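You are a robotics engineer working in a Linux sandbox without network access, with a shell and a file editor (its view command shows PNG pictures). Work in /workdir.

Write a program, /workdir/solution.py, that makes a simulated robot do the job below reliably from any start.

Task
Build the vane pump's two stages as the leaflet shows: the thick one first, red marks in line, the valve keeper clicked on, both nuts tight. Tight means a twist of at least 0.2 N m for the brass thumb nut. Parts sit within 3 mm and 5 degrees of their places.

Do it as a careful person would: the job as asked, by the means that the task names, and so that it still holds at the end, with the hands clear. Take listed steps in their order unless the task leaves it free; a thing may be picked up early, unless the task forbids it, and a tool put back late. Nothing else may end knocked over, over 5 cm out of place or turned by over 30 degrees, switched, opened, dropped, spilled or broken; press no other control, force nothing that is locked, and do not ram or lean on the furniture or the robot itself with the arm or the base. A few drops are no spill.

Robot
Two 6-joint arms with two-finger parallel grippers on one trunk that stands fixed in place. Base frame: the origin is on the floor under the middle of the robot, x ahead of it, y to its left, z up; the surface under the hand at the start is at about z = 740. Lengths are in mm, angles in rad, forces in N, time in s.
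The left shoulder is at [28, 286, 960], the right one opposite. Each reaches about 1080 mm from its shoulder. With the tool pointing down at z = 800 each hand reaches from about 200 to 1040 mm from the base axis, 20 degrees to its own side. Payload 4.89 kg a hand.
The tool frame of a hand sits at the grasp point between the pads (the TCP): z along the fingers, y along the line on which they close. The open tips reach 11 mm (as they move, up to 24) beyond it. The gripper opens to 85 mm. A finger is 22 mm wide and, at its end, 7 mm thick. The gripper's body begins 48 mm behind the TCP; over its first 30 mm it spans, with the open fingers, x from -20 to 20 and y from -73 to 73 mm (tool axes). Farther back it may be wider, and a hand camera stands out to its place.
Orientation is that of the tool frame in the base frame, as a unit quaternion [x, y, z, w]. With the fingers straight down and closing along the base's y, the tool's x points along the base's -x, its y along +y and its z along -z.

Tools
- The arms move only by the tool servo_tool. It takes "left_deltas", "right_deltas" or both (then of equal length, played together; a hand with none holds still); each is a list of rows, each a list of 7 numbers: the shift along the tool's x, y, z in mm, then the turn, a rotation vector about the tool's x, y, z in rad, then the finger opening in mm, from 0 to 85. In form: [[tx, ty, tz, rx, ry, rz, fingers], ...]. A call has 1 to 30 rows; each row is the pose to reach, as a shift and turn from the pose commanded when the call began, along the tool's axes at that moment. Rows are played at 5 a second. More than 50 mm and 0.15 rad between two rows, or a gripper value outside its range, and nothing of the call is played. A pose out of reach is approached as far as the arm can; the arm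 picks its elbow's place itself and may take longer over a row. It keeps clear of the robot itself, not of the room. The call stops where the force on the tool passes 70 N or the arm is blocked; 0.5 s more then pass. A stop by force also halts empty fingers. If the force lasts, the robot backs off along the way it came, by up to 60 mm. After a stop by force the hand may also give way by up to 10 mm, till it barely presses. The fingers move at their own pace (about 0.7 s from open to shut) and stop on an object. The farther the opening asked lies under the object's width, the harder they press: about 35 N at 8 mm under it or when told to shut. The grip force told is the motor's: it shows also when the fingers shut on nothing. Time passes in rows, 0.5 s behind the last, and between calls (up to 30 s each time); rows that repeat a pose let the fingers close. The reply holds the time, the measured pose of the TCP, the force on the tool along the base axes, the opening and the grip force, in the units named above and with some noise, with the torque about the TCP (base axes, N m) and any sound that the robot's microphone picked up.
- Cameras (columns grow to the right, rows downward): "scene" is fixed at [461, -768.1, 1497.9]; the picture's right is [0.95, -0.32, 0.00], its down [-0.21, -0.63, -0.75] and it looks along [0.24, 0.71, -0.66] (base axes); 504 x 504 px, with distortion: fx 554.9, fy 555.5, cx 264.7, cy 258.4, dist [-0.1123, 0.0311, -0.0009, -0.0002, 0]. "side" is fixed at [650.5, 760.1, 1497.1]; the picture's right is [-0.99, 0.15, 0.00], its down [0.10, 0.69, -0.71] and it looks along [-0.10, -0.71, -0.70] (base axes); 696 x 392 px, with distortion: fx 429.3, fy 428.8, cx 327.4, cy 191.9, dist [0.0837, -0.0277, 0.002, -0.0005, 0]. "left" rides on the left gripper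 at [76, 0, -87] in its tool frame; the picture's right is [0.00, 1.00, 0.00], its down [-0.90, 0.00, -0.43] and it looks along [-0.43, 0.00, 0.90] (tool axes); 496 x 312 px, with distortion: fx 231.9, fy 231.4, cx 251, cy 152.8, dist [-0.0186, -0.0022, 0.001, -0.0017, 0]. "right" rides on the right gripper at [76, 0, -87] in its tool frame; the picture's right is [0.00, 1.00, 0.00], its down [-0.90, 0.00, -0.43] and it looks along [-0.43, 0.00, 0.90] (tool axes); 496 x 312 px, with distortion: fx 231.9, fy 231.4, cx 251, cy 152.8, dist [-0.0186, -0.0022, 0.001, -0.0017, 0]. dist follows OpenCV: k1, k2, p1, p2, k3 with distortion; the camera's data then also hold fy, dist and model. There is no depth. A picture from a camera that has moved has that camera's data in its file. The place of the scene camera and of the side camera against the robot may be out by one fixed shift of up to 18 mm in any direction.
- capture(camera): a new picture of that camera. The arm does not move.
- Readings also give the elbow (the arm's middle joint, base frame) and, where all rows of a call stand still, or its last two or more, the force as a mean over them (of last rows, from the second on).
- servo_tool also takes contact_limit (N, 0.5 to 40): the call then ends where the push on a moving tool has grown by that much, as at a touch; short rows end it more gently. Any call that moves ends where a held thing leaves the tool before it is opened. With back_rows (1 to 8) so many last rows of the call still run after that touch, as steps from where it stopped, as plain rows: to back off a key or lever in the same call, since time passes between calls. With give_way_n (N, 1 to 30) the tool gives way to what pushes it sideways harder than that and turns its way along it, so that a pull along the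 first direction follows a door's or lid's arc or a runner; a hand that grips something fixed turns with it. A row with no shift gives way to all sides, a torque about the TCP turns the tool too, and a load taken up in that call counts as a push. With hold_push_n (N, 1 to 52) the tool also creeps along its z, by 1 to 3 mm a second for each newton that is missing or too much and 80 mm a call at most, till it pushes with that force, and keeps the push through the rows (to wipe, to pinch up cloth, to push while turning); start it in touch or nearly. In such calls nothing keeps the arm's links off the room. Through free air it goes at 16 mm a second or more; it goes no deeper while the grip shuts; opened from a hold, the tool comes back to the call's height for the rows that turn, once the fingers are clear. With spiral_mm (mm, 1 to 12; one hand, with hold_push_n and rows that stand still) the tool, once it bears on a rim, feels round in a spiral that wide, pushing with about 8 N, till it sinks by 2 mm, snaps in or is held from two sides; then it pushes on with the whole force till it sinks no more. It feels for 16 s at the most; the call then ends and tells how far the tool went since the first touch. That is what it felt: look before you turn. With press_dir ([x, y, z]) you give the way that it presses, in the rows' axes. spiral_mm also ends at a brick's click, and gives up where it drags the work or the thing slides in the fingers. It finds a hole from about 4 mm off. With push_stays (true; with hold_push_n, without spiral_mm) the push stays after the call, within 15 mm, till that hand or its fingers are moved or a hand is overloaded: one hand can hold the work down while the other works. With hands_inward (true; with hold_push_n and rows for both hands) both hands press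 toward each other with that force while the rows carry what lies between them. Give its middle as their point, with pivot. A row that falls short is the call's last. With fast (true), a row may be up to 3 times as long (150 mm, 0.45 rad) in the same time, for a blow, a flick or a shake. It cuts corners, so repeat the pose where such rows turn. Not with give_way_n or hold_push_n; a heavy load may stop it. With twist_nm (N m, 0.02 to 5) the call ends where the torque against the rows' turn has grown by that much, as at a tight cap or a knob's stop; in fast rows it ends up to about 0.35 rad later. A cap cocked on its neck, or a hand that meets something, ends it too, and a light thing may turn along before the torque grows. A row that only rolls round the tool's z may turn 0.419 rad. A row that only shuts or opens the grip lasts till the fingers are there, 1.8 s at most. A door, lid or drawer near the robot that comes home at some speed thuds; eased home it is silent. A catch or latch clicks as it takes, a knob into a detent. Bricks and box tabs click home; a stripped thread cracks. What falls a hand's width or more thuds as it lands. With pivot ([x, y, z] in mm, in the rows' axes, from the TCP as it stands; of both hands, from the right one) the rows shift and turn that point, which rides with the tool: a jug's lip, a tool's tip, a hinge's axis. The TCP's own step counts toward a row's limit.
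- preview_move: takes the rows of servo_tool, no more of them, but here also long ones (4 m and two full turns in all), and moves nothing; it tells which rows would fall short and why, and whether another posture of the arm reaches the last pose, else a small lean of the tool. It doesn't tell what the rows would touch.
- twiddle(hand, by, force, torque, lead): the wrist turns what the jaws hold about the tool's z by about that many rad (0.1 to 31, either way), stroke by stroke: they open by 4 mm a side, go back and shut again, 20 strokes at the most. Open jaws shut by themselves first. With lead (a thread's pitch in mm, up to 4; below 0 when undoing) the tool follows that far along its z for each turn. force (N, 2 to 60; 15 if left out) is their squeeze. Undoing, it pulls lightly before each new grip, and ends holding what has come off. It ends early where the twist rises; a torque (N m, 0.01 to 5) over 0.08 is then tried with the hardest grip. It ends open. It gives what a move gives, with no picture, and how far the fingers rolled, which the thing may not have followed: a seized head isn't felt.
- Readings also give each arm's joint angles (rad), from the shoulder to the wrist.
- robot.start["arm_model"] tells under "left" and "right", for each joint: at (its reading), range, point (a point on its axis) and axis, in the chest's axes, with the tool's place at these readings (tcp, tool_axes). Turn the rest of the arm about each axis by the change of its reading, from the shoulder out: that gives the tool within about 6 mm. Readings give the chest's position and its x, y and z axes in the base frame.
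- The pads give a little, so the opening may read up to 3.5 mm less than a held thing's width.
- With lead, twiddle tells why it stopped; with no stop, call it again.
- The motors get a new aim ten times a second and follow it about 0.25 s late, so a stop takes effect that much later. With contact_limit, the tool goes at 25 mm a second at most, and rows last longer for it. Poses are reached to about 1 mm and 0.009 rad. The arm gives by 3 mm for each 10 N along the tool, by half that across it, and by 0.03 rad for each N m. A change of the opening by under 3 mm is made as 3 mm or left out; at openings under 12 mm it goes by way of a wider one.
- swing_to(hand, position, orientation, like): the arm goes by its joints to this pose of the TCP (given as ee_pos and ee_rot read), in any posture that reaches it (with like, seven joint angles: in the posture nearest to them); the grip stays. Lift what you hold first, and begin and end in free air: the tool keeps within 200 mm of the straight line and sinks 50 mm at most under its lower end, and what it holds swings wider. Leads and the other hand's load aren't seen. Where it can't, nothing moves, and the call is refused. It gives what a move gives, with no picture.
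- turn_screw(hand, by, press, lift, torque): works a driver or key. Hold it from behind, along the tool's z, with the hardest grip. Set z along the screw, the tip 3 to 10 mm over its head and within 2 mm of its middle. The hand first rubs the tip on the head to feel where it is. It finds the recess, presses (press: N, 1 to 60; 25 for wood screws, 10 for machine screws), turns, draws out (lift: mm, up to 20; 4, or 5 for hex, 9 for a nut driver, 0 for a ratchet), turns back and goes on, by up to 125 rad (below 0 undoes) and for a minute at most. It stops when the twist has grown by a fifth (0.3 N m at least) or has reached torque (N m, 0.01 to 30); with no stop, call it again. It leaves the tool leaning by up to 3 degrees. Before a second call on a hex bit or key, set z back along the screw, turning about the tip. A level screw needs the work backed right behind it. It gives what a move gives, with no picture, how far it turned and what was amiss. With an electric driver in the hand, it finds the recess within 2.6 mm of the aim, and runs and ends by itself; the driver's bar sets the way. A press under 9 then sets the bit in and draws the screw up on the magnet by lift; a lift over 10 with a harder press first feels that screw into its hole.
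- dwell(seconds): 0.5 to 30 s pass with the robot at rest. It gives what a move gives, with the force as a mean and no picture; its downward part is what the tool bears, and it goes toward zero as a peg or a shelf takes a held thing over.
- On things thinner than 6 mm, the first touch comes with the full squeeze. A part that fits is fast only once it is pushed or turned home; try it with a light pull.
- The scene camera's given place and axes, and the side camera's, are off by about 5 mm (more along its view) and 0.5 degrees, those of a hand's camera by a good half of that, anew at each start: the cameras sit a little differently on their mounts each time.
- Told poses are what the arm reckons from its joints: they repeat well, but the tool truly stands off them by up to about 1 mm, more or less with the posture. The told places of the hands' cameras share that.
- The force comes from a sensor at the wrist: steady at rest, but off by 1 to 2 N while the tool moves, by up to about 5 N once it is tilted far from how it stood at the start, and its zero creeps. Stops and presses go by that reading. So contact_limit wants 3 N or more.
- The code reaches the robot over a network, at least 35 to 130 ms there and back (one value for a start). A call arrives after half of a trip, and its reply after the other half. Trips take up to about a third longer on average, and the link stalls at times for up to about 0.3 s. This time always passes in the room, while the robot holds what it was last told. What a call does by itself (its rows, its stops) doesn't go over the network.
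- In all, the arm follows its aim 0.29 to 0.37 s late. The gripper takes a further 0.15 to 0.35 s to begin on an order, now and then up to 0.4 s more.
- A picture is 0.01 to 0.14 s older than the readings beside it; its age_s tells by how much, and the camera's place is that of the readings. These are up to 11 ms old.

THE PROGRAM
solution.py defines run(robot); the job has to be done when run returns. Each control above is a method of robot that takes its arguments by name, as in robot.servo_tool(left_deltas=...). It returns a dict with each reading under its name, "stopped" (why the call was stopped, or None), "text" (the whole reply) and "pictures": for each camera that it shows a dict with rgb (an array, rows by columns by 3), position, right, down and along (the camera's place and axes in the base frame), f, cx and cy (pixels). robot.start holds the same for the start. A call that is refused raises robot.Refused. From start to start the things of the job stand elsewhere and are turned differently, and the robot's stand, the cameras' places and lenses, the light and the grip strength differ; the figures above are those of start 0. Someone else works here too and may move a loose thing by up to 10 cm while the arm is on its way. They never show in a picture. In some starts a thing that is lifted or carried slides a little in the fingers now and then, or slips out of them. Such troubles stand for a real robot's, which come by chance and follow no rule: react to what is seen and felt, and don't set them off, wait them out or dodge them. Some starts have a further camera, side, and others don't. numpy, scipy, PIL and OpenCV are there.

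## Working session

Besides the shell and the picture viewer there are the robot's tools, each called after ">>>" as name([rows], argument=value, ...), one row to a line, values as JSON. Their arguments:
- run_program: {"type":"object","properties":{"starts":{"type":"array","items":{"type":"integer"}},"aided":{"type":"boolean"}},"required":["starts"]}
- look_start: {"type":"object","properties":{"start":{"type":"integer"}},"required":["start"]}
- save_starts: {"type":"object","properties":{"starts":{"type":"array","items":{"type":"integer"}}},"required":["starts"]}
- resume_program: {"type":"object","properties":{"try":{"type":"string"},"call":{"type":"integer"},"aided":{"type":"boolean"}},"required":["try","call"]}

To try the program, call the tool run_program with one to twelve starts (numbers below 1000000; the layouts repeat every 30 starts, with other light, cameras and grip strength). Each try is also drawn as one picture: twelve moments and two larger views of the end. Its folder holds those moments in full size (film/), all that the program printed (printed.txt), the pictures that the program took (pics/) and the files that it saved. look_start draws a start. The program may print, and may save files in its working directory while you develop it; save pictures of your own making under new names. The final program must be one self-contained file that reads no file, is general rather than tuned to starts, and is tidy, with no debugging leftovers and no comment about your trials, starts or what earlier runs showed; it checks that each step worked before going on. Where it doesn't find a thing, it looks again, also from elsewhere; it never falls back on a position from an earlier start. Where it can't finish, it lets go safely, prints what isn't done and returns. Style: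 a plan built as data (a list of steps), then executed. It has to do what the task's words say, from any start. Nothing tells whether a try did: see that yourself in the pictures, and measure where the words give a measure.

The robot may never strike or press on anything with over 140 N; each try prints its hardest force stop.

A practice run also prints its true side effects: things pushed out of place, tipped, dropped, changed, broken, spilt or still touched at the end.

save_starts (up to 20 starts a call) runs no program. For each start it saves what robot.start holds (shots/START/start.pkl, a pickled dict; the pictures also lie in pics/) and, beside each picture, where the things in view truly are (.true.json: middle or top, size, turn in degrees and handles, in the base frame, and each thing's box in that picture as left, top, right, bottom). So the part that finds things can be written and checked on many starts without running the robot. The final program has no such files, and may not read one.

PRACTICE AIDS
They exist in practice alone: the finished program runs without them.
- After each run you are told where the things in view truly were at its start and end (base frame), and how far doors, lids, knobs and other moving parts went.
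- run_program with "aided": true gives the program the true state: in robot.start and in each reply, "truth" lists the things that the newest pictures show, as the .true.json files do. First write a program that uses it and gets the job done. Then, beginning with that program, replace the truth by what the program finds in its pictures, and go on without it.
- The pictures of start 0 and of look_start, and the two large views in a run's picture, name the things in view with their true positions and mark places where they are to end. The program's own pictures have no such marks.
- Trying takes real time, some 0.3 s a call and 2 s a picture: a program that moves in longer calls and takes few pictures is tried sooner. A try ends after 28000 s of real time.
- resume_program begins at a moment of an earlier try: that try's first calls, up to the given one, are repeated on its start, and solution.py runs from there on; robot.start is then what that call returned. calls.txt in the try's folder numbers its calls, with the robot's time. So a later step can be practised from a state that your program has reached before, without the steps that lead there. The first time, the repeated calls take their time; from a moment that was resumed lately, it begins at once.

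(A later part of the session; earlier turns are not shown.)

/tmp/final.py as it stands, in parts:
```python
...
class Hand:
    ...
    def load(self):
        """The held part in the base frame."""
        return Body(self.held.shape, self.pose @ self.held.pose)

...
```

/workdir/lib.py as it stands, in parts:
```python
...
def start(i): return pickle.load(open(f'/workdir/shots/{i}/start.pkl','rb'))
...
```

```bash
cd /workdir && cat src/35_search.py src/20_view.py; cat dev.py; cat mk.sh final.sh
```

```text
# ---------------------------------------------------------------- searching the table

def likeness(tint, colour):
    """From 0 to 1, how well tints suit a colour: a hue in degrees with its least strength, or a grey."""
    strength = norm(tint[..., :2], axis=-1)
    if colour.hue is None:
        plain = (2 - strength / 0.14).clip(0, 1)
        return plain * (1 - np.maximum(colour.darkest - tint[..., 2], tint[..., 2] - colour.brightest) / 0.3).clip(0, 1)
    off = abs(wrap(np.arctan2(tint[..., 1], tint[..., 0]) - np.radians(colour.hue)))
    return (strength / colour.strength * 1.5 - 0.5).clip(0, 1) * (2 - off / np.radians(colour.spread)).clip(0, 1)


def from_above(views, grid, colour):
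    """The views laid onto a level grid of points: two layers for the edges' run and one for the colour."""
    total, weight = np.zeros((*grid.shape[:2], 3), np.float32), np.full(grid.shape[:2], 1e-9, np.float32)
    for view in views:
        coarse = grid[::8, ::8]
        steep = norm(coarse - view.eye, axis=2) < 1.8 * (view.eye[2] - TABLE)
        shown = np.argwhere(view.inside(view.project(coarse)) & steep)
        if len(shown) == 0:
            continue
        patch = tuple(slice(max(0, 8 * low - 8), 8 * high + 8) for low, high in zip(shown.min(0), shown.max(0)))
        pixels = view.project(grid[patch]).astype(np.float32)
        by_x, by_y = np.gradient(pixels.view(np.complex64)[..., 0])
        straight, mirrored = (by_x - 1j * by_y).conj(), -(by_x + 1j * by_y)
        trust = sample(view.open_sight, pixels) * abs((by_x.conj() * by_y).imag)
        run = np.ascontiguousarray(sample(view.grain_of_edges, pixels)).view(np.complex64)[..., 0]
        laid = straight ** 2 * run + 2 * straight * mirrored * abs(run) + mirrored ** 2 * run.conj()
        laid *= abs(run) / (abs(laid) + 1e-9)
        coloured = sample(likeness(view.tint, colour), pixels)
        total[patch] += np.dstack([laid.real, laid.imag, coloured]) * trust[..., None]
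        weight[patch] += trust
    return cv2.GaussianBlur(total / weight[..., None], (0, 0), 0.7)


@cache
def stencil(kind, yaw, step):
    """What from_above shows of a part's top face."""
    shape, half = kind.shape, int(kind.shape.radius / step) + 5
    layers = np.zeros((2 * half + 1, 2 * half + 1, 3), np.float32)
    rims = [rim for rim in shape.rims if abs(rim[0].z1 - shape.solids[0].z1) < 1]
    axes = turn(yaw * Z)[:2, :2]
    points, outward = (np.vstack([rim[k] for rim in rims]) @ axes.T for k in (1, 2))
    angle = 2 * np.arctan2(outward[:, 1], outward[:, 0])
    cells = np.round(points / step).astype(int) + half
    np.add.at(layers, tuple(cells.T), np.c_[-np.cos(angle), -np.sin(angle), 0 * angle] / len(angle))
    grid = np.dstack(np.mgrid[-half:half + 1, -half:half + 1]) * step @ axes
    face, around = shape.on_top(grid), abs(shape.solids[0].across(grid) - 3.5 * step) < step
    layers[..., 2] = 0.4 * (face / face.sum() - around / around.sum() * 0.5 * (kind.colour.hue is not None))
    return layers


def search(views, kind, floor, middle, span, count=40):
    """The likeliest places of a part on a level floor, within span of the middle."""
    radius = kind.shape.radius
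    step = float(np.clip(radius / 25, 1.2, 4))
    margin = stencil(kind, 0.0, step).shape[0] // 2
    axes = [centre + step * np.arange(-int(wide / step) - margin, int(wide / step) + margin + 1)
            for centre, wide in zip(middle, np.broadcast_to(span, 2))]
    grid = np.stack(np.meshgrid(*axes, floor + kind.shape.solids[0].z1, indexing="ij"), -1)[:, :, 0]
    layers = from_above(views, grid, kind.colour)
    yaws = np.linspace(0, kind.period, int(kind.period * radius / step / 1.7) + 1, endpoint=False)
    best = best_yaw = -1
    for yaw in yaws:
        score = cv2.matchTemplate(layers, stencil(kind, yaw, step), cv2.TM_CCORR)
        best, best_yaw = np.maximum(best, score), np.where(score > best, yaw, best_yaw)
    peaks = np.argwhere(best == ndimage.maximum_filter(best, int(min(radius, 20) / step) * 2 + 1))
    peaks = peaks[np.argsort(-best[tuple(peaks.T)])[:count]]
    return [Body(kind.shape, placed(*grid[row + margin, column + margin, :2], floor, best_yaw[row, column]))
            for row, column in peaks]


@dataclass(eq=False)
class Part:
    """A loose part as it was seen, and how sure that is."""
    kind: Kind
    body: Body
    merit: float


def redness(view, body):
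    """How much redder than the rest of that wall a stator is where its mark belongs."""
    wall = body.shape.solids[0]
    points = carry(body.pose, [[(x, -wall.b, share * wall.z1) for share in (0.3, 0.5, 0.7)] for x in range(-12, 13)])
    red = sample(view.tint, view.project(points))[..., 0].mean(1)
    return red[8:-8].max() - np.median(red)


def slant(view, vane):
    """By how much a vane's brown top, seen from straight above, is turned against that body."""
    grid = np.mgrid[-9:9:0.2, -7:7:0.2, 0:1].reshape(3, -1).T + vane.shape.height * Z
    red = sample(view.rgb.astype(np.float32), view.project(carry(vane.pose, grid)), cv2.INTER_CUBIC) @ (1, -1, 0)
    weight = (red / max(np.percentile(red, 90), 1) - 0.5).clip(1e-9, 0.2)
    (along, mixed), (_, across) = np.cov(grid[:, :2].T, aweights=weight)
    return np.arctan2(2 * mixed, along - across) / 2


def judge(views, kind, body, others, free=ON_TABLE, reaches=(3, 2, 1.5, 1.5), most=4):
    """Fits a guess to the nearest views that show it."""
    nearest = sorted(views, key=lambda view: norm(view.eye - body.middle))
    shown = [(view, seen) for view in nearest if (seen := view.sees(body.face, others)).mean() > 0.6][:most]
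    if not shown:
        return Part(kind, body, 0.0)
    views = [view for view, _ in shown]
    body = refine(views, body, free, others, reaches)
    if body.sunk:
        return Part(kind, body, 0.0)
    colour = np.mean([likeness(sample(view.tint, view.project(body.face[seen])), kind.colour).mean()
                      for view, seen in shown])
    return Part(kind, body, match(views, body, others) * min(1, colour / 0.7))


@cache
def rests(kind):
    """Each pose in which a part may lie on a floor at the origin, with the outline to search for."""
    found = [(np.eye(4), kind)]
    for fall in kind.falls:
        skin = carry(turn((*fall, 0)), kind.shape.skin)
        rest = shift(*-(skin.min(0) + np.ptp(skin, axis=0) * (0.5, 0.5, 0))) @ turn((*fall, 0))
        level = np.ptp(skin[:, 2]) * (0.65 if kind.shape.round and fall != UPSIDE_DOWN else 1)
        outlines = []
        for solid in kind.shape.solids:
            skin = carry(rest, wall(solid))[:, :2]
            half = np.ptp(skin, axis=0) / 2
            corner = np.clip(solid.r * abs(rest[2, 2]), 0.5, half.min())
            outlines.append(Solid(*half, corner, 0, level - 0.1 * len(outlines), *(skin.min(0) + half)))
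        narrow = np.where(abs(rest[:2, 2]) > 0.5, 1, 0.4)
        stripes = [outlines[0]._replace(a=outlines[0].a * narrow[0], b=outlines[0].b * narrow[1], r=0.5)]
        looks = Shape(tuple(outlines), tuple(stripes * bool(kind.shape.round and abs(rest[2, 2]) < 0.5)))
        found.append((rest, Kind(kind.name, looks, kind.colour, np.pi)))
    return found


def guesses(views, kind, decks, middle, span, fallen=True):
    """Runs of likely poses, the best first: one for each way that the part may lie and each floor."""
    overhang = 0.6 * kind.shape.radius * fallen
    for rest, looks in rests(kind)[:None if fallen else 1]:
        for floor, deck in [(TABLE + floor, None) for floor in looks.floors] + [(deck.deck, deck) for deck in decks]:
            low, high = np.subtract(middle[:2], span), np.add(middle[:2], span)
            if deck:
                low = np.maximum(low, deck.skin[:, :2].min(0) - overhang)
                high = np.minimum(high, deck.skin[:, :2].max(0) + overhang)
            if (low < high).all():
                found = search(views, looks, floor, (low + high) / 2, (high - low) / 2)
                yield [Body(kind.shape, body.pose @ rest) for body in found
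                       if not deck or deck.beside(body.middle) < overhang]


def core(body):
    """Points well inside a body."""
    return 0.55 * body.middle + 0.45 * body.skin


def buried(body, others):
    """Whether a body's core would lie inside or under one of the others."""
    points = core(body)
    return any(other.distance(points) < 40 and other.hides(points, body.middle + 1000 * Z).mean() > 0.25
               for other in others)


def overlap(first, second):
    """Whether a body would lie inside or under another one, or round it."""
    return buried(first, [second]) or (buried(second, [first]) and first.distance(core(second)) < 0)


def take_stock(views, kinds, decks, others, middle, span, fallen=False, taken=(), least=0.25):
    """The loose parts within span of the middle, where no room is taken. The big ones claim theirs first."""
    stock = []

    def free(body):
        claimed = *taken, *(part.body for part in stock)
        return not (any(overlap(body, other) for other in claimed) or buried(body, others))

    for smallest, biggest in ((40, 100), (15, 40), (0, 15)):
        seen = [judge(views, kind, body, others) for kind in kinds if smallest < kind.shape.radius <= biggest
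                for bodies in guesses(views, kind, decks, middle, span, fallen)
                for body in itertools.islice(filter(free, bodies), 14 if fallen else 6)]
        for part in sorted(seen, key=lambda part: -part.merit):
            if part.merit > least and free(part.body):
                stock.append(part)
    return stock


def cover(view, kind, body):
    """How well a body's silhouette and the patch of its colour there cover each other, from 0 to 1."""
    middle, mask = view.project(body.middle), np.zeros((96, 96), np.uint8)
    zoom = 33 / max(abs(view.project(body.skin) - middle).max(), 1)
    for solid in body.shape.solids:
        pixels = (view.project(carry(body.pose, wall(solid))) - middle) * zoom + 48
        cv2.fillConvexPoly(mask, cv2.convexHull(pixels.round().astype(np.int32)), 1)
    pixels = (np.dstack(np.mgrid[:96, :96][::-1]) - 48) / zoom + middle
    patch, sight = likeness(sample(view.tint, pixels), kind.colour), sample(view.open_sight, pixels)
    return (np.minimum(patch, mask) * sight).sum() / ((np.maximum(patch, mask) * sight).sum() + 1)


def by_its_pin(views, part, others):
    """An end plate with its pin up if that is seen there, or else down: its faces look much alike."""
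    shape, pose = part.body
    twin = Body(shape, nudged(pose, np.r_[0, 0, 0, np.pi * pose[:3, 1]], part.body.middle))
    down, up = sorted((part.body, twin), key=lambda body: body.pose[2, 2])
    shown = match(views, Body(Shape(shape.solids[1:]), up.pose), others) > 0.08
    return Part(part.kind, up if shown or down.sunk else down, part.merit)


def identify(views, part, handicaps, decks, others):
    """The best reading of what lies at a part's place, and its lead over any quite different one.

    Each kind that it may be has its handicap, and level poses go before leaning ones.
    """
    scores = {}

    def consider(kind, body, twist=np.zeros(6), free=ON_TABLE):
        body = Body(body.shape, nudged(body.pose, twist, body.middle))
        seen = judge(views, kind, body, others, free, (5, 4, 3, 2, 1.5, 1.5), len(views))
        covered = np.mean([cover(view, kind, seen.body) for view in views]) if views and kind.colour.hue else 0
        doubt = handicaps[kind] + 0.06 * (free is ANY_WAY) + buried(seen.body, others)
        scores[seen] = seen.merit + 1.5 * covered - doubt

    def leading(count):
        return sorted(scores, key=scores.get, reverse=True)[:count]

    def differs(seen):
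        along = seen.body.pose[:3, 2] @ best.body.pose[:3, 2]
        return seen.kind != best.kind or (abs(along) if best.kind.reversible else along) < 0.8

    consider(part.kind, part.body)
    for kind in handicaps:
        for bodies in guesses(views, kind, decks, part.body.middle, 20):
            for body in itertools.islice((body for body in bodies[:3] if not buried(body, others)), 2):
                for yaw in np.arange(6 if abs(body.pose[2, 2]) < 0.9 else 1) * np.pi / 6:
                    consider(kind, body, np.r_[0, 0, 0, yaw * Z])
    for seen, twist in itertools.product(leading(4), freedom((5 * X, -5 * X, 5 * Y, -5 * Y)).T):
        consider(seen.kind, seen.body, twist)
    for seen in leading(5):
        consider(seen.kind, seen.body, free=ANY_WAY)
    for seen, rise in itertools.product(leading(2), (-6, 0, 6)):
        consider(seen.kind, Body(seen.kind.shape, raised(seen.body.pose, rise)), free=ANY_WAY)
    best, = leading(1)
    return best, scores[best] - max((scores[seen] for seen in scores if differs(seen)), default=0)


# ---------------------------------------------------------------- pictures

class View:
    """A hand camera's picture with the hand's state when it was taken."""

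    def __init__(self, hand, picture):
        self.hand, self.rgb = hand, picture["rgb"]
        self.told = shift(*picture["position"])
        self.told[:3, :3] = Rotation.from_matrix(np.c_[picture["right"], picture["down"], picture["along"]]).as_matrix()
        self.opening = round(hand.opening)
        self.focal = np.array([picture["f"], picture.get("fy", picture["f"])])
        self.centre = np.array([picture["cx"], picture["cy"]])
        self.dist = np.array(picture.get("dist", [0.0] * 5), float)

    @property
    def pose(self):
        return self.hand.frame @ self.told @ self.hand.mount

    @property
    def tool(self):
        return self.hand.frame @ self.told @ inv(CAMERA)

    @property
    def eye(self):
        return self.pose[:3, 3]

    def project(self, points):
        local = carry(inv(self.pose), points)
        depth = local[..., 2].clip(1)
        x, y = (local[..., 0] / depth).clip(-2, 2), (local[..., 1] / depth).clip(-2, 2)
        k1, k2, p1, p2, k3 = self.dist
        r = x * x + y * y
        scale = 1 + r * (k1 + r * (k2 + r * k3))
        bent = np.stack([x * scale + 2 * p1 * x * y + p2 * (r + 2 * x * x),
                         y * scale + 2 * p2 * x * y + p1 * (r + 2 * y * y)], -1)
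        return bent * self.focal + self.centre

    def inside(self, pixels):
        return ((pixels > 3) & (pixels < np.array(self.rgb.shape[1::-1]) - 4)).all(-1)

    def sees(self, points, others=()):
        """Which of the points are in the picture and hidden neither by the fingers nor by other bodies."""
        seen = self.inside(self.project(points)) & ~Body(jaws(self.opening), self.tool).hides(points, self.eye)
        for body in others:
            seen &= ~body.hides(points + Z, self.eye)
        return seen

    @cached_property
    def smooth(self):
        return cv2.GaussianBlur(self.rgb.astype(np.float32), (0, 0), 0.6)

    @cached_property
    def faint(self):
        """For each pixel, the slope of brightness that grain and soft shadows reach."""
        grey = self.smooth.mean(2)
        grain = np.median(abs(cv2.Sobel(grey, -1, 1, 0, scale=1 / 8)))
        return 2.0 * grain + 0.02 * cv2.GaussianBlur(grey, (0, 0), 2)

    @cached_property
    def grain_of_edges(self):
        """For each pixel, a vector of length 0 to 1 at twice the angle of the edge there."""
        gx, gy = (cv2.Sobel(self.smooth, -1, *order, scale=1 / 8) for order in ((1, 0), (0, 1)))
        xx, yy, xy = (gx * gx).mean(2), (gy * gy).mean(2), (gx * gy).mean(2)
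        power = xx + yy
        strongest = cv2.dilate(power, np.ones((5, 5), np.uint8))
        return np.dstack([yy - xx, -2 * xy]) / (0.7 * power + 0.3 * strongest + self.faint ** 2)[..., None]

    @cached_property
    def open_sight(self):
        """For each pixel, 1 where the fingers leave the sight free."""
        free = np.pad(np.ones(np.array(self.rgb.shape[:2]) - 4, np.float32), 2)
        for solid in jaws(self.opening).solids:
            corners = self.project(carry(self.tool, solid.corners())).astype(np.int32)
            cv2.fillConvexPoly(free, cv2.convexHull(corners), 0)
        return cv2.erode(free, np.ones((9, 9), np.uint8), borderValue=1)

    @cached_property
    def tint(self):
        """For each pixel, its hue as a vector, and its brightness; both against the grey table."""
        def against(grey):
            red, green, blue = np.moveaxis(self.smooth / grey, 2, 0)
            bright = (red + green + blue) / 3
            hue = np.dstack([red - (green + blue) / 2, 0.87 * (green - blue)])
            return np.dstack([hue / (bright + 0.15)[..., None], bright])

        grey = np.float32([128, 128, 128])
        for limit in (0.25, 0.12, 0.08):
            plain = (norm(against(grey)[..., :2], axis=2) < limit) & (self.open_sight > 0)
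            grey = np.median(self.smooth[plain], axis=0)
        return against(grey)

    def forget(self, earlier):
        """Blinds the view to the edges that an earlier one from the same place shows too."""
        table = [(self.eye[0] + ahead, self.eye[1] + aside, TABLE + 10)
                 for ahead in (0, 100, 200) for aside in (-150, 0, 150)]
        mapping = cv2.findHomography(earlier.project(table), self.project(table))[0]
        before = cv2.warpPerspective(earlier.smooth, mapping, self.rgb.shape[1::-1], borderMode=cv2.BORDER_REPLICATE)
        now, before = (np.log(image + 12) for image in (self.smooth, before))
        before += cv2.GaussianBlur(now - before, (0, 0), 12)
        around = np.ones((3, 3), np.uint8)
        change = np.maximum(now - cv2.dilate(before, around), cv2.erode(before, around) - now).clip(0).max(2)
        change = cv2.dilate(cv2.GaussianBlur(change, (0, 0), 1.2), np.ones((7, 7), np.uint8))
        self.grain_of_edges = self.grain_of_edges * (change / (np.median(change) + 0.01) - 1.5).clip(0, 1)[..., None]

    def overlook(self, bodies):
        """Blinds the view to the edges of known bodies."""
        keep = np.ones(self.rgb.shape[:2], np.uint8)
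        for body in bodies:
            points, along = self.edges(body, [other for other in bodies if other is not body])
            strokes = self.project(points[:, None] + along[:, None] * [[-3], [3]])
            cv2.polylines(keep, list(np.int32(strokes * 8)), False, 0, 3, shift=3)
        self.grain_of_edges = self.grain_of_edges * keep[..., None]

    def edges(self, body, others=(), lines=Shape.edges):
        """The body's visible edge points in the base frame, and their directions."""
        points, along = lines(body.shape, carry(inv(body.pose), self.eye))
        points, along = carry(body.pose, points), along @ body.pose[:3, :3].T
        seen = self.sees(points, others)
        return points[seen], along[seen]

    def agreement(self, points, along):
        """How well the picture's edges run along the given ones, point by point."""
        pixels = self.project(points)
        way = unit(self.project(points + 0.2 * along) - pixels)
        found = sample(self.grain_of_edges, pixels)
        return found[..., 0] * (way[..., 0] ** 2 - way[..., 1] ** 2) + found[..., 1] * 2 * way[..., 0] * way[..., 1]

    def nearest_edges(self, pixels, normals, reach):
        """Distance along each normal to the best edge within reach, and how distinct that is."""
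        steps = np.arange(-reach - 1, reach + 1.01, 0.25)
        strip = sample(self.smooth, pixels[:, None] + steps[:, None] * normals[:, None], cv2.INTER_CUBIC)
        slope, steps = norm(strip[:, 4:] - strip[:, :-4], axis=2) / np.sqrt(3), steps[2:-2]
        before, at, after = slope[:, :-2], slope[:, 1:-1], slope[:, 2:]
        merit = at * ((at >= before) & (at >= after)) * np.exp(-(steps[1:-1] / reach) ** 2)
        best = np.arange(len(pixels)), merit.argmax(1)
        between = 0.5 * (before - after)[best] / np.minimum((before - 2 * at + after)[best], -1e-6)
        strength = at[best] ** 2 * (merit[best] > 0)
        return (steps[1:-1][best[1]] + 0.25 * between.clip(-1, 1),
                strength / (strength + 4 * sample(self.faint, pixels) ** 2 + 1e-6))


def sample(image, pixels, method=cv2.INTER_LINEAR):
    """An image's values at an array of places."""
    flat = pixels.reshape(-1, 2).astype(np.float32)
    padded = np.pad(flat, ((0, 1024 - len(flat) % 1024), (0, 0))).reshape(-1, 1024, 2)
    values = cv2.remap(image, padded, None, method).reshape(-1, *image.shape[2:])
    return values[:len(flat)].reshape(pixels.shape[:-1] + image.shape[2:])


def match(views, body, others=()):
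    """The share of the body's edges that the views bear out.

    On a round body that lies, the shading counts too, and its flanks have to show unless it is seen end on.
    """
    def found(lines):
        return [point for view in views for point in view.agreement(*view.edges(body, others, lines))]

    def share(points, unseen=0.0):
        return np.mean(points + [unseen] * (12 - len(points)))

    edges = found(Shape.edges)
    if not body.shape.round or abs(body.pose[2, 2]) > 0.5:
        return share(edges)
    return min(max(share(edges), share(edges + found(Shape.stripes))), 0.12 + 2 * share(found(Shape.flanks), 0.3))


def freedom(shifts=(), turns=()):
    """The ways in which a pose may be out: shifts and turns, each as long as is likely."""
    return np.array([[*way, 0, 0, 0] for way in shifts] + [[0, 0, 0, *way] for way in turns], float).T


ON_TABLE = freedom((5 * X, 5 * Y, 0.3 * Z), (0.2 * Z,))
ANY_WAY = freedom((5 * X, 5 * Y, 5 * Z), (0.3 * X, 0.3 * Y, 0.3 * Z))
MOUNT_ERROR = np.array([3, 3, 3, 0.005, 0.005, 0.005])


def refine(views, body, free=ON_TABLE, others=(), reaches=(4, 3, 2, 1.5, 1.5), calibrate=False):
    """Draws the body's edges onto those of the views. With calibrate, the camera's mount gives too."""
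    count = free.shape[1]
    state = np.zeros(count + 6 * calibrate)
    hand, start, mount = views[0].hand, body, views[0].hand.mount
    for reach in reaches:
        slopes, misses, weights = [], [], []
        for view in views:
            points, along = view.edges(body, others)
            pixels = view.project(points)
            normals = unit(view.project(points + 0.2 * along) - pixels)[:, ::-1] * (1, -1)
            miss, weight = view.nearest_edges(pixels, normals, reach)
            pull = 10 * np.stack([((view.project(points + 0.1 * axis) - pixels) * normals).sum(1)
                                  for axis in (X, Y, Z)], 1)
            slope = np.c_[pull, np.cross(points - body.middle, pull)] @ free
            if calibrate:
                axes = view.pose[:3, :3]
                slope = np.c_[slope, -np.c_[pull @ axes, np.cross(points - view.eye, pull) @ axes] * MOUNT_ERROR]
            slopes.append(slope), misses.append(miss), weights.append(weight)
        slope, miss, weight = np.vstack(slopes), np.concatenate(misses), np.concatenate(weights)
        step = np.zeros_like(state)
        for scale in reach * np.array([1, 0.5, 0.3, 0.25]):
            trust = weight / (1 + ((miss - slope @ step) / scale) ** 2) / reach ** 2 * 4
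            step = np.linalg.solve(slope.T * trust @ slope + np.eye(len(state)), slope.T @ (trust * miss) - state)
        state += step
        body = Body(body.shape, nudged(start.pose, free @ state[:count], start.middle))
        if calibrate:
            hand.mount = mount @ nudged(np.eye(4), state[count:] * MOUNT_ERROR, np.zeros(3))
    return body

import pickle, cv2, numpy as np, glob
from lib import grid, save
def load(run):
    run=(glob.glob(f'/workdir/runs/{run}')+glob.glob(f'/workdir/runs/{run}*'))[0]; out=[]
    with open(run+'/rec.pkl','rb') as f:
        while True:
            try: n,kw,r=pickle.load(f)
            except (EOFError,pickle.UnpicklingError): break
            for p in r.get('pictures',{}).values(): p['rgb']=cv2.imdecode(p['rgb'],1)
            out.append((n,kw,r))
    return out
class Fake:
    def __init__(s,start): s.start=start
def overlay(v,bodies,size=110,s=3,ctr=None,others=(),gain=1):
    im=cv2.resize(np.clip(v.rgb*float(gain),0,255).astype(np.uint8),None,fx=s,fy=s,interpolation=cv2.INTER_CUBIC)
    for b,col in zip(bodies,[(255,0,0),(0,255,0),(0,255,255)]*20):
        for u,w in v.project(v.edges(b,others)[0]): cv2.circle(im,(int(((u+.5)*s-.5)*8),int(((w+.5)*s-.5)*8)),6,col,-1,cv2.LINE_AA,3)
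    c=v.project(bodies[0].middle) if ctr is None else ctr
    return cv2.getRectSubPix(im,(int(size*s),int(size*s)),(float(c[0]*s),float(c[1]*s)))

def dataset(run):
    """hands, calibration views, survey views"""
    import solution as S
    R=load(run); st=R[0][2]
    H={s:S.Hand(Fake(st),s) for s in('left','right')}
    first=[S.View(H[s],st['pictures'][s]) for s in H]
    V={'calib':[],'survey':[]}; T={}; lab=None
    for n,kw,r in R[1:]:
        if n=='note': lab=kw['label']
        elif n=='capture': V.setdefault(lab,[]).append(S.View(H[kw['camera']],r['pictures'][kw['camera']]))
        elif n=='servo_tool':
            for h in H.values(): h.read(r)
        for t in r.get('truth',[]): T[(t['name'],tuple(t['centre']))]=t
    return H,first,V,list(T.values())

def surveys():
    C=pickle.load(open('/workdir/calib.pkl','rb'))
    for run in sorted({k[0] for k in C}):
        H,first,V,T=dataset(run)
        for s,h in H.items(): h.mount,h.frame,pump=C[run,s]
        yield run,H,first,V,T,pump

def noted(run):
    """(note, view) pairs with the hands calibrated as in the run"""
    import solution as S
    R=load(run); H={s:S.Hand(Fake(R[0][2]),s) for s in('left','right')}
    out=[]; note=None; cal={'left':[],'right':[]}; job=S.Builder(Fake(R[0][2])); job.hands=list(H.values()); job.find_pump()
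    for n,kw,r in R[1:]:
        if n=='note': note=kw
        elif n=='capture':
            h=H[kw['camera']]; v=S.View(h,r['pictures'][h.side]); v.truth=r.get('truth',[]); cal[h.side].append(v)
            if len(cal[h.side])==5:
                it=iter(cal[h.side]); job.look_from=lambda *a: next(it); job.calibrate(h,h.side=='right')
            if note: out.append((note,v)); note=None
        else:
            for h in H.values(): h.read(r)
    return job,out

def views_of(run):
    """job (calibrated as in the run) and every view, with its call number and truth"""
    import solution as S
    R=load(run); H={s:S.Hand(Fake(R[0][2]),s) for s in('left','right')}
    out=[]; note=None; cal={'left':[],'right':[]}; job=S.Builder(Fake(R[0][2])); job.hands=list(H.values()); job.find_pump(); k=0
    for n,kw,r in R[1:]:
        if n=='note': note=kw; continue
        k+=1
        if n=='capture':
            h=H[kw['camera']]; v=S.View(h,r['pictures'][h.side]); v.truth=r.get('truth',[]); v.n=k; v.note=note; note=None; cal[h.side].append(v); out.append(v)
            if len(cal[h.side])==5:
                it=iter(cal[h.side]); job.look_from=lambda *a: next(it); job.calibrate(h,h.side=='right')
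        else:
            for h in H.values(): h.read(r)
    return job,out

class _H: pass
def load_set(run):
    import solution as S
    D=pickle.load(open(f'/workdir/sets/{run}.pkl','rb')); H={}
    for s,(m,f) in D['hands'].items(): H[s]=_H(); H[s].mount,H[s].frame,H[s].side=m,f,s
    def un(p):
        v=S.View.__new__(S.View); v.__dict__.update(p); v.hand=H[p['side']]; v.rgb=cv2.imdecode(p['rgb'],1); return v
    for c in D['cases']: c['views']=[un(p) for p in c['views']]; c['kind']=[k for k in S.KINDS if k.name==c['name']][0]
    D['first']=[un(p) for p in D['first']]
    job=S.Builder.__new__(S.Builder); job.pump=S.Body(S.PUMP.shape,D['pump']); job.leaflet=S.Body(S.LEAFLET,D['leaflet'])
    job.holders=[S.Body(S.VANE_BLOCK.shape,p) for p in D['block']]; job.fitted=[]; job.stock=[]; job.blanks=[]; job.misses=[]
    D['job']=job
    return D
def all_sets(pat):
    for f in sorted(glob.glob(f'/workdir/sets/{pat}*.pkl')): yield load_set(f.split('/')[-1][:-4])
def true_near(c,p,r=12):
    T=[t for t in c['truth'] if np.linalg.norm(np.array(t['centre'])-p)<r]
    return min(T,key=lambda t:np.linalg.norm(np.array(t['centre'])-p)) if T else None
cat src/10_geom.py src/20_view.py src/30_parts.py src/35_search.py src/40_hand.py src/50_plan.py src/60_job.py src/dev_rec.py > solution.py
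# the program without its logging
cat src/10_geom.py src/20_view.py src/30_parts.py src/35_search.py src/40_hand.py src/50_plan.py src/60_job.py | grep -v -E '^\s*(log|self\.robot\.note)\(' > ${1:-solution.py}
```

```bash
cd /workdir && grep -n "PUMP\b\|MARGIN\|TEAL\|LEAFLET\|NEXT_WORKPLACE" src/30_parts.py; ls shots; ls runs/056*94*; ls runs/056*94*/pics; cat shots/94/pics/000_left.true.json | head -40; ls shots/94 shots/94/pics
```

```text
21:GREEN, TEAL, BLUE = Colour(138, 14, 0.25), Colour(190, 18, 0.13), Colour(215, 14, 0.4)
73:PUMP = Kind("pump base", Shape(
77:    (disc(9, BED_TOP, 30, PORT_X), block(-55, 55, -50.2, -35.8, BED_TOP, BED_TOP + 0.3))), TEAL, 2 * np.pi)
78:MARGIN = Kind("leaflet's lower margin", Shape((block(-210, 210, -5, 5, 0, 3),)), WHITE, np.pi)
79:LEAFLET = Shape((block(-225, 225, -4, 8, 0, 300),))
80:NEXT_WORKPLACE = Shape((block(495, 645, -135, -85, 0, 20), block(509, 631, -121, -99, 20, 72),
0
1
10
11
12
13
14
15
16
17
18
19
2
20
200
201
202
203
204
205
206
207
208
209
21
210
211
212
213
214
215
216
217
218
22
23
24
25
26
27
28
29
3
4
5
6
7
8
9
94
calls.txt
film
film.png
pics
printed.txt
solution.py
000_left.json
000_left.png
000_right.json
000_right.png
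000_scene.json
000_scene.png
000_side.json
000_side.png
007_right.json
007_right.png
013_right.json
013_right.png
016_right.json
016_right.png
022_right.json
022_right.png
028_right.json
028_right.png
{"time_s": 0.0, "things": [{"name": "thick stator", "centre": [459.0, 199.0, 753.0], "size": [92.0, 58.0, 26.0], "yaw": -168.0, "tilt": 0, "foot_top_z": [740.0, 766.0], "box": [114, 23, 174, 93]}, {"name": "thick rotor", "centre": [751.0, 368.0, 753.0], "size": [35.0, 35.0, 26.0], "yaw": 79.0, "tilt": 0, "foot_top_z": [740.0, 766.0], "box": [247, 200, 265, 222]}, {"name": "long vane", "centre": [590.0, -149.0, 761.0], "size": [12.0, 5.0, 25.0], "yaw": -114.0, "tilt": 0, "foot_top_z": [748.0, 773.0]}, {"name": "long vane", "centre": [573.0, -185.0, 761.0], "size": [12.0, 5.0, 25.0], "yaw": -114.0, "tilt": 0, "foot_top_z": [748.0, 773.0]}, {"name": "thin stator", "centre": [550.0, 431.0, 749.0], "size": [92.0, 58.0, 18.0], "yaw": 33.0, "tilt": 0, "foot_top_z": [740.0, 758.0], "box": [268, 85, 318, 143]}, {"name": "thin rotor", "centre": [429.0, 326.0, 749.0], "size": [35.0, 35.0, 18.0], "yaw": 172.0, "tilt": 0, "foot_top_z": [740.0, 758.0], "box": [215, 23, 241, 50]}, {"name": "short vane", "centre": [495.0, 34.0, 749.0], "size": [12.0, 5.0, 17.0], "yaw": -110.0, "tilt": 0, "foot_top_z": [740.0, 757.0], "box": [43, 81, 59, 88]}, {"name": "short vane", "centre": [647.0, -64.0, 749.0], "size": [12.0, 5.0, 17.0], "yaw": -71.0, "tilt": 0, "foot_top_z": [740.0, 757.0], "box": [23, 162, 37, 171]}, {"name": "black middle plate", "centre": [601.0, 300.0, 745.0], "size": [92.0, 58.0, 10.0], "yaw": -91.0, "tilt": 0, "foot_top_z": [740.0, 750.0], "box": [192, 126, 244, 158]}, {"name": "silver end plate", "centre": [801.0, 465.0, 755.0], "size": [92.0, 58.0, 30.0], "yaw": -117.0, "tilt":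 0, "foot_top_z": [740.0, 770.0], "box": [278, 210, 323, 242]}, {"name": "exhaust valve", "centre": [693.0, -57.0, 745.0], "size": [19.0, 19.0, 11.0], "yaw": 72.0, "tilt": 0, "foot_top_z": [740.0, 751.0], "box": [40, 181, 52, 190]}, {"name": "inlet strainer", "centre": [541.0, -12.0, 755.0], "size": [22.0, 21.0, 30.0], "yaw": 57.0, "tilt": 0, "foot_top_z": [740.0, 770.0], "box": [17, 107, 43, 122]}, {"name": "blue oil baffle", "centre": [696.0, -140.0, 756.0], "size": [98.0, 44.0, 4.0], "yaw": -83.0, "tilt": 0, "foot_top_z": [754.0, 758.0], "box": [-9, 178, 28, 202]}, {"name": "spacer sleeve", "centre": [417.0, -22.0, 753.0], "size": [14.0, 14.0, 26.0], "yaw": -98.0, "tilt": 0, "foot_top_z": [740.0, 766.0], "box": [-7, 27, 7, 38]}, {"name": "spacer sleeve", "centre": [714.0, 33.0, 753.0], "size": [14.0, 14.0, 26.0], "yaw": 2.0, "tilt": 0, "foot_top_z": [740.0, 766.0], "box": [82, 190, 97, 204]}, {"name": "valve keeper", "centre": [806.0, -270.0, 746.0], "size": [14.0, 14.0, 12.0], "yaw": -27.0, "tilt": 0, "foot_top_z": [740.0, 752.0]}]}shots/94:
pics
start.pkl

shots/94/pics:
000_left.json
000_left.png
000_left.true.json
000_right.json
000_right.png
000_right.true.json
000_scene.json
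000_scene.png
000_scene.true.json
000_side.json
000_side.png
000_side.true.json
```

```bash
cd /workdir && cat src/30_parts.py; cat src/40_hand.py
```

```text
# ---------------------------------------------------------------- the pump and its parts
# The pump's frame lies on the table under the housing: x toward the inlet port, the red marks at -y.

STUD, VANE_X, PORT_X, SHAFT_Y, PIN_Y = 36.0, 14.6, 82.0, 3.5, -17.0
BED_TOP, SHAFT_TOP, STUD_TOP, OVER_STUDS = 10.0, 91.0, 138.0, 150.0


class Colour(NamedTuple):
    """A hue and its spread in degrees with its least strength; or, with no hue, a grey."""
    hue: float = None
    spread: float = 0.0
    strength: float = 0.0
    darkest: float = 0.0
    brightest: float = 9.0


GREY, BLACK, WHITE = Colour(), Colour(brightest=0.7), Colour(darkest=1.4)
RED, BROWN, BRASS = Colour(3, 7, 0.5), Colour(18, 7, 0.35), Colour(47, 12, 0.35)
GREEN, TEAL, BLUE = Colour(138, 14, 0.25), Colour(190, 18, 0.13), Colour(215, 14, 0.4)


class Kind(NamedTuple):
    """A sort of thing: its looks, the turn after which it looks the same, the heights it may stand at
    and the turns about x and y by which it may have fallen over."""
    name: str
    shape: Shape
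    colour: Colour
    period: float = 0.0
    floors: tuple = (0,)
    falls: tuple = ()
    marked: bool = False

    @property
    def alike(self):
        """The turns about its axis after which it looks the same from above."""
        return [turn(yaw * Z) for yaw in np.arange(0, 6.2, self.period or np.pi / 6)]

    @property
    def turns(self):
        """Those of them that make no difference to the pump."""
        return self.alike[:1] if self.marked else self.alike

    @property
    def reversible(self):
        """Whether it is the same either way up."""
        return all(abs(about_x) < 2.5 for about_x, _ in self.falls)


ON_SIDE, ON_OTHER_SIDE, ON_EDGE, UPSIDE_DOWN = (np.pi / 2, 0), (-np.pi / 2, 0), (0, np.pi / 2), (np.pi, 0)


def toppled(*angles):
    """The falls of a round part whose ends differ."""
    return *((sign * angle, 0) for angle in angles for sign in (1, -1)), UPSIDE_DOWN


def plate(height, hole, *more):
    return Shape((Solid(46, 29, 16, 0, height), *more),
                 (disc(3.7, 0, height, STUD), disc(3.7, 0, height, -STUD), hole))


def rotor(height):
    return Shape((disc(17.9, 0, height),), (Solid(4, 5.5, 3.2, 0, height),),
                 (block(7.8, 20, -3, 3, 0, height), block(-20, -7.8, -3, 3, 0, height)))


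def ring(radius, bore, height, *more):
    return Shape((disc(radius, max([0] + [solid.z1 for solid in more]), height), *more), (disc(bore, 0, height),))


PUMP = Kind("pump base", Shape(
    (Solid(120, 55, 1, BED_TOP - 0.1, BED_TOP, 15), Solid(50, 29, 16, BED_TOP, 28), disc(14, BED_TOP, 30, PORT_X),
     block(50, 70, -8, 8, BED_TOP, 24.5),
     disc(2.9, 28, STUD_TOP, STUD), disc(2.9, 28, STUD_TOP, -STUD), Solid(3.5, 5, 2.5, 28, SHAFT_TOP, 0, SHAFT_Y)),
    (disc(9, BED_TOP, 30, PORT_X), block(-55, 55, -50.2, -35.8, BED_TOP, BED_TOP + 0.3))), TEAL, 2 * np.pi)
MARGIN = Kind("leaflet's lower margin", Shape((block(-210, 210, -5, 5, 0, 3),)), WHITE, np.pi)
LEAFLET = Shape((block(-225, 225, -4, 8, 0, 300),))
NEXT_WORKPLACE = Shape((block(495, 645, -135, -85, 0, 20), block(509, 631, -121, -99, 20, 72),
                        block(488, 680, 21, 92, 0, 45), block(610, 700, 170, 300, 0, 150)))
VANE_BLOCK = Kind("vane block", Shape(
    (block(-85, 85, -25, 25, 0, 14),),
    tuple(block(x - 7, x + 7, -3.5, 3.5, 8, 14) for x in (-60, -20, 20, 60))), GREY, np.pi)
BAFFLE_REST = Shape((block(-40, 40, -25, 25, 0, 3), *(block(x - 3.5, x + 3.5, -25, 25, 3, 14) for x in (-24, 24))))

THICK_STATOR = Kind("thick stator", plate(26, disc(22, 0, 26)), GREY, np.pi, falls=(ON_SIDE,), marked=True)
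THIN_STATOR = Kind("thin stator", plate(18, disc(22, 0, 18)), GREY, np.pi, falls=(ON_SIDE,), marked=True)
MIDDLE_PLATE = Kind("middle plate", plate(10, disc(6.25, 0, 10, 0, SHAFT_Y)), BLACK, 2 * np.pi,
                    falls=(ON_SIDE, ON_OTHER_SIDE))
END_PLATE = Kind("end plate", plate(12, disc(6.25, 0, 12, 0, SHAFT_Y), disc(2.5, 12, 30, 0, PIN_Y)), GREY, 2 * np.pi,
                 falls=((-2.75, 0), ON_SIDE, ON_OTHER_SIDE))
BAFFLE = Kind("oil baffle", Shape((Solid(49, 22, 8, 0, 4),), (disc(3.7, 0, 4, STUD), disc(3.7, 0, 4, -STUD))),
              BLUE, np.pi, (14, 0))
THICK_ROTOR = Kind("thick rotor", rotor(25.6), GREY, np.pi, falls=(ON_SIDE, ON_EDGE))
THIN_ROTOR = Kind("thin rotor", rotor(17.6), GREY, np.pi, falls=(ON_SIDE, ON_EDGE))
LONG_VANE = Kind("long vane", Shape((block(-6, 6, -2.5, 2.5, 0, 25),)), BROWN, np.pi, (8, 0), (ON_SIDE, ON_EDGE))
SHORT_VANE = Kind("short vane", Shape((block(-6, 6, -2.5, 2.5, 0, 17),)), BROWN, np.pi, falls=(ON_SIDE, ON_EDGE))
VALVE = Kind("exhaust valve", ring(6, 3, 11, disc(9.5, 0, 2.5)), GREEN, falls=toppled(1.94))
KEEPER = Kind("valve keeper", Shape((disc(6.9, 0, 10.6), disc(5.6, 10.6, 12)), (disc(3, 0, 0.1),)), RED,
              falls=toppled(np.pi / 2))
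SLEEVE = Kind("spacer sleeve", ring(7, 3.8, 26), GREY, falls=(ON_SIDE,))
NUT = Kind("thumb nut", ring(12.8, 3.1, 16, disc(6.5, 0, 5)), BRASS, falls=toppled(0.66, np.pi / 2))
STRAINER = Kind("inlet strainer", ring(11, 6.7, 30, disc(8, 0, 20)), BRASS, falls=toppled(1.43))
KINDS = (THICK_STATOR, THIN_STATOR, MIDDLE_PLATE, END_PLATE, BAFFLE, THICK_ROTOR, THIN_ROTOR,
         LONG_VANE, SHORT_VANE, VALVE, KEEPER, SLEEVE, NUT, STRAINER)


# ---------------------------------------------------------------- the arms

CAMERA = shift(76.3, 0, -87.3) @ turn(-0.445 * Y) @ turn(np.pi / 2 * Z)


class Posture(NamedTuple):
    """The way from shoulder to wrist, the arm's heading, the last joint's angle and where the wrist's joints are."""
    stretch: float
    heading: float
    roll: float
    joints: np.ndarray


class Slipped(Exception):
    """The part has left the fingers."""


class Hand:
    """One arm with its gripper and its camera."""

    def __init__(self, robot, side):
        self.robot, self.side = robot, side
        self.sign = 1 if side == "left" else -1
        self.root = np.add(robot.start["chest position"], robot.start["arm_model"][side]["point"][0])
        self.mount, self.frame = np.eye(4), np.eye(4)
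        self.held = None
        self.read(robot.start)
        self.asked = min(self.opening, 85.0)
        self.rest = shift(350, 450 * self.sign, 1050) @ DOWN

    def read(self, reply, aim=None):
        """Takes in a reply. The pose aimed at is finer than the reading, as long as the two agree."""
        side = self.side
        self.pose = shift(*reply[f"{side}_ee_pos"])
        self.pose[:3, :3] = Rotation.from_quat(reply[f"{side}_ee_rot"]).as_matrix()
        self.pose = self.frame @ self.pose
        if aim is not None and np.less(apart(aim, self.pose), (2, 0.015)).all():
            self.pose = aim
        self.opening = reply[f"{side}_grip_width"]
        if self.held and self.opening < self.asked + 2:
            self.held = None
            raise Slipped
        return reply

    @property
    def place(self):
        return self.pose[:3, 3]

    @property
    def load(self):
        """The held part in the base frame."""
        return Body(self.held.shape, self.pose @ self.held.pose)

    def posture(self, pose):
        """What a tool pose asks of the arm."""
        wrist = carry(pose, -242 * Z) - self.root
        heading = np.arctan2(wrist[1], wrist[0]) + self.sign * np.arcsin(min(1, 133.5 / norm(wrist[:2])))
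        across = np.array([-np.sin(heading), np.cos(heading), 0])
        outward = unit(np.cross(pose[:3, 2], across))
        knuckle = wrist - 100 * outward
        forearm = knuckle - across * (wrist @ across)
        roll = np.arctan2(np.cross(outward, pose[:3, 0]) @ pose[:3, 2], -outward @ pose[:3, 0])
        return Posture(norm(forearm), heading, roll, self.root + [wrist, knuckle, forearm])

    def reaches(self, pose):
        posture = self.posture(pose)
        return 230 < posture.stretch < 802 and abs(posture.roll) < 2.85 and posture.joints[:, 2].min() > TABLE + 100

    def play(self, poses, opening=None, **options):
        """One servo call through the given poses."""
        self.asked = self.asked if opening is None else float(np.clip(opening, 0, 85))
        steps = [inv(self.pose) @ pose for pose in poses]
        rows = [[*step[:3, 3].tolist(), *turn_of(step).tolist(), self.asked] for step in steps]
        reply = self.robot.servo_tool(**{f"{self.side}_deltas": rows}, **options)
        return self.read(reply, None if reply["stopped"] or "hold_push_n" in options else poses[-1])

    def line(self, start, goal, stride):
        """Poses along a straight line; the tool turns the way that keeps the last joint in its range."""
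        before, after = self.posture(start), self.posture(goal)
        swing = after.heading + after.roll - before.heading - before.roll
        rest = turn_of(inv(turn(swing * Z) @ start) @ goal)
        way = goal[:3, 3] - start[:3, 3]
        count = int(max(norm(way) / stride, (abs(swing) + norm(rest)) / 0.135)) + 1
        poses = []
        for share in np.arange(1, count + 1) / count:
            pose = turn(share * swing * Z) @ start @ turn(share * rest)
            pose[:3, 3] = start[:3, 3] + share * way
            poses.append(pose)
        return poses

    def move(self, *goals, opening=None, stride=40.0, rest=1, **options):
        """Goes through the goals in straight lines. Tells why it stopped short, or None."""
        poses = [self.pose]
        for goal in goals:
            poses += self.line(poses[-1], goal, stride)
        poses = poses[1:] + poses[-1:] * rest
        while poses:
            poses[:1] = self.line(self.pose, poses[0], 45)
            turned = np.cumsum([norm(turn_of(inv(a) @ b)) for a, b in zip([self.pose] + poses, poses)])
            count = min(30, (turned < 2.4).sum())
            stopped = self.play(poses[:count], opening, **options)["stopped"]
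            if stopped or np.greater(apart(self.pose, poses[count - 1]), (6, 0.05)).any():
                return stopped or "fell short"
            poses = poses[count:]
        return None

    def grip(self, opening):
        self.play([self.pose] * 3, opening)

    def look(self):
        view = View(self, self.robot.capture(camera=self.side)["pictures"][self.side])
        self.pose = view.tool
        return view
```

```bash
cd /workdir && cat runs/056*94*/pics/000_left.json; echo; ls -d runs/* | wc -l; ls runs/*/pics/000_left.png | wc -l; python3 - <<'E'
import json,glob,pickle
for n in range(30):
    T=[]
    for c in ('scene','left','right'):
        T+=json.load(open(f'shots/{n}/pics/000_{c}.true.json'))['things']
    print(n,{t['name']:(t['centre'],t['yaw']) for t in T if 'pump' in t['name'] or 'leaf' in t['name'] or 'base' in t['name']})
s=pickle.load(open('shots/94/start.pkl','rb'))
print(s.keys()); print({k:(v if k!='rgb' else v.shape) for k,v in s['pictures']['left'].items()})
E
```

```text
{"position": [438.8, 361.6, 1133.7], "right": [-0.0024, 1.0, -0.0016], "down": [0.9023, 0.0028, 0.431], "along": [0.431, -0.0004, -0.9023], "f": 231.9, "cx": 251.0, "cy": 152.8, "fy": 231.4, "dist": [-0.0186, -0.0022, 0.001, -0.0017, 0], "model": "radial", "age_s": 0.048}
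176
149
0 {}
1 {}
2 {}
3 {}
4 {}
5 {}
6 {}
7 {}
8 {}
9 {}
10 {}
11 {}
12 {}
13 {}
14 {}
15 {}
16 {}
17 {}
18 {}
19 {}
20 {}
21 {}
22 {}
23 {}
24 {}
25 {}
26 {}
27 {}
28 {}
29 {}
dict_keys(['stopped', 'text', 'time', 'left_ee_pos', 'left_ee_rot', 'left_ft_force', 'left_moment', 'left_grip_width', 'left_finger_force', 'left_joint angles', 'left_elbow', 'right_ee_pos', 'right_ee_rot', 'right_ft_force', 'right_moment', 'right_grip_width', 'right_finger_force', 'right_joint angles', 'right_elbow', 'chest position', 'chest axes', 'pictures', 'arm_model'])
{'position': array([ 438.8,  361.6, 1133.7]), 'right': array([-0.0024,  1.    , -0.0016]), 'down': array([0.9023, 0.0028, 0.431 ]), 'along': array([ 4.310e-01, -4.000e-04, -9.023e-01]), 'f': 231.9, 'cx': 251.0, 'cy': 152.8, 'fy': 231.4, 'dist': array([-0.0186, -0.0022,  0.001 , -0.0017,  0.    ]), 'model': 'radial', 'age_s': 0.048, 'rgb': (312, 496, 3)}
```

```bash
cd /workdir && cat lib.py | head -40; python3 - <<'E'
import cv2,numpy as np,glob
d=glob.glob('runs/056*94*')[0]
a=[cv2.imread(f'{d}/pics/000_{c}.png') for c in ('left','right')]
cv2.imwrite('v/p94.png',cv2.resize(np.hstack(a),None,fx=1.6,fy=1.6,interpolation=cv2.INTER_CUBIC))
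E
```

```text
import numpy as np, cv2, pickle, json, glob
from scipy.spatial.transform import Rotation as Rot
class Cam:
    def __init__(s,p):
        s.rgb=p.get('rgb'); s.pos=np.array(p['position'],float)
        s.R=np.array([p['right'],p['down'],p['along']],float)
        s.K=np.array([[p['f'],0,p['cx']],[0,p.get('fy',p['f']),p['cy']],[0,0,1.]])
        s.d=np.array(p.get('dist',[0]*5),float)
    def proj(s,P):
        P=np.asarray(P,float); q=(P-s.pos)@s.R.T
        x=q[...,0]/q[...,2]; y=q[...,1]/q[...,2]; r=x*x+y*y
        k1,k2,p1,p2,k3=s.d; g=1+k1*r+k2*r*r+k3*r**3
        xd=x*g+2*p1*x*y+p2*(r+2*x*x); yd=y*g+p1*(r+2*y*y)+2*p2*x*y
        return np.stack([s.K[0,0]*xd+s.K[0,2],s.K[1,1]*yd+s.K[1,2]],-1)
    def ray(s,uv):
        uv=np.asarray(uv,float); n=cv2.undistortPoints(uv.reshape(-1,1,2),s.K,s.d).reshape(-1,2)
        d=np.c_[n,np.ones(len(n))]@s.R
        return d.reshape(uv.shape[:-1]+(3,))
    def onz(s,uv,z):
        d=s.ray(uv); return s.pos+d*((z-s.pos[2])/d[...,2:3])
def tri(obs):
    A=np.zeros((3,3));b=np.zeros(3)
    for c,uv in obs:
        d=c.ray(uv); d/=np.linalg.norm(d); M=np.eye(3)-np.outer(d,d); A+=M;b+=M@c.pos
    return np.linalg.solve(A,b)
def start(i): return pickle.load(open(f'/workdir/shots/{i}/start.pkl','rb'))
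def truth(i):
    T={}
    for f in glob.glob(f'/workdir/shots/{i}/pics/*.true.json'):
        for t in json.load(open(f))['things']: T[(t['name'],tuple(t['centre']))]=t
    return [T[k] for k in sorted(T)]
def loadcam(png):
    p=json.load(open(png[:-4]+'.json')); p['rgb']=cv2.imread(png)[...,::-1].copy(); return Cam(p)
def ortho(c,x0,x1,y0,y1,z,s=2,interp=cv2.INTER_CUBIC):
    X,Y=np.meshgrid(np.arange(x1,x0,-1/s),np.arange(y1,y0,-1/s),indexing='ij')
    uv=c.proj(np.stack([X,Y,np.full_like(X,z)],-1)).astype(np.float32)
    return cv2.remap(c.rgb,uv[...,0],uv[...,1],interp)
def save(n,rgb,s=1):
    if s!=1: rgb=cv2.resize(rgb,None,fx=s,fy=s,interpolation=cv2.INTER_CUBIC)
    cv2.imwrite(f'/workdir/v/{n}.png',rgb[...,::-1] if rgb.ndim==3 else rgb)
```

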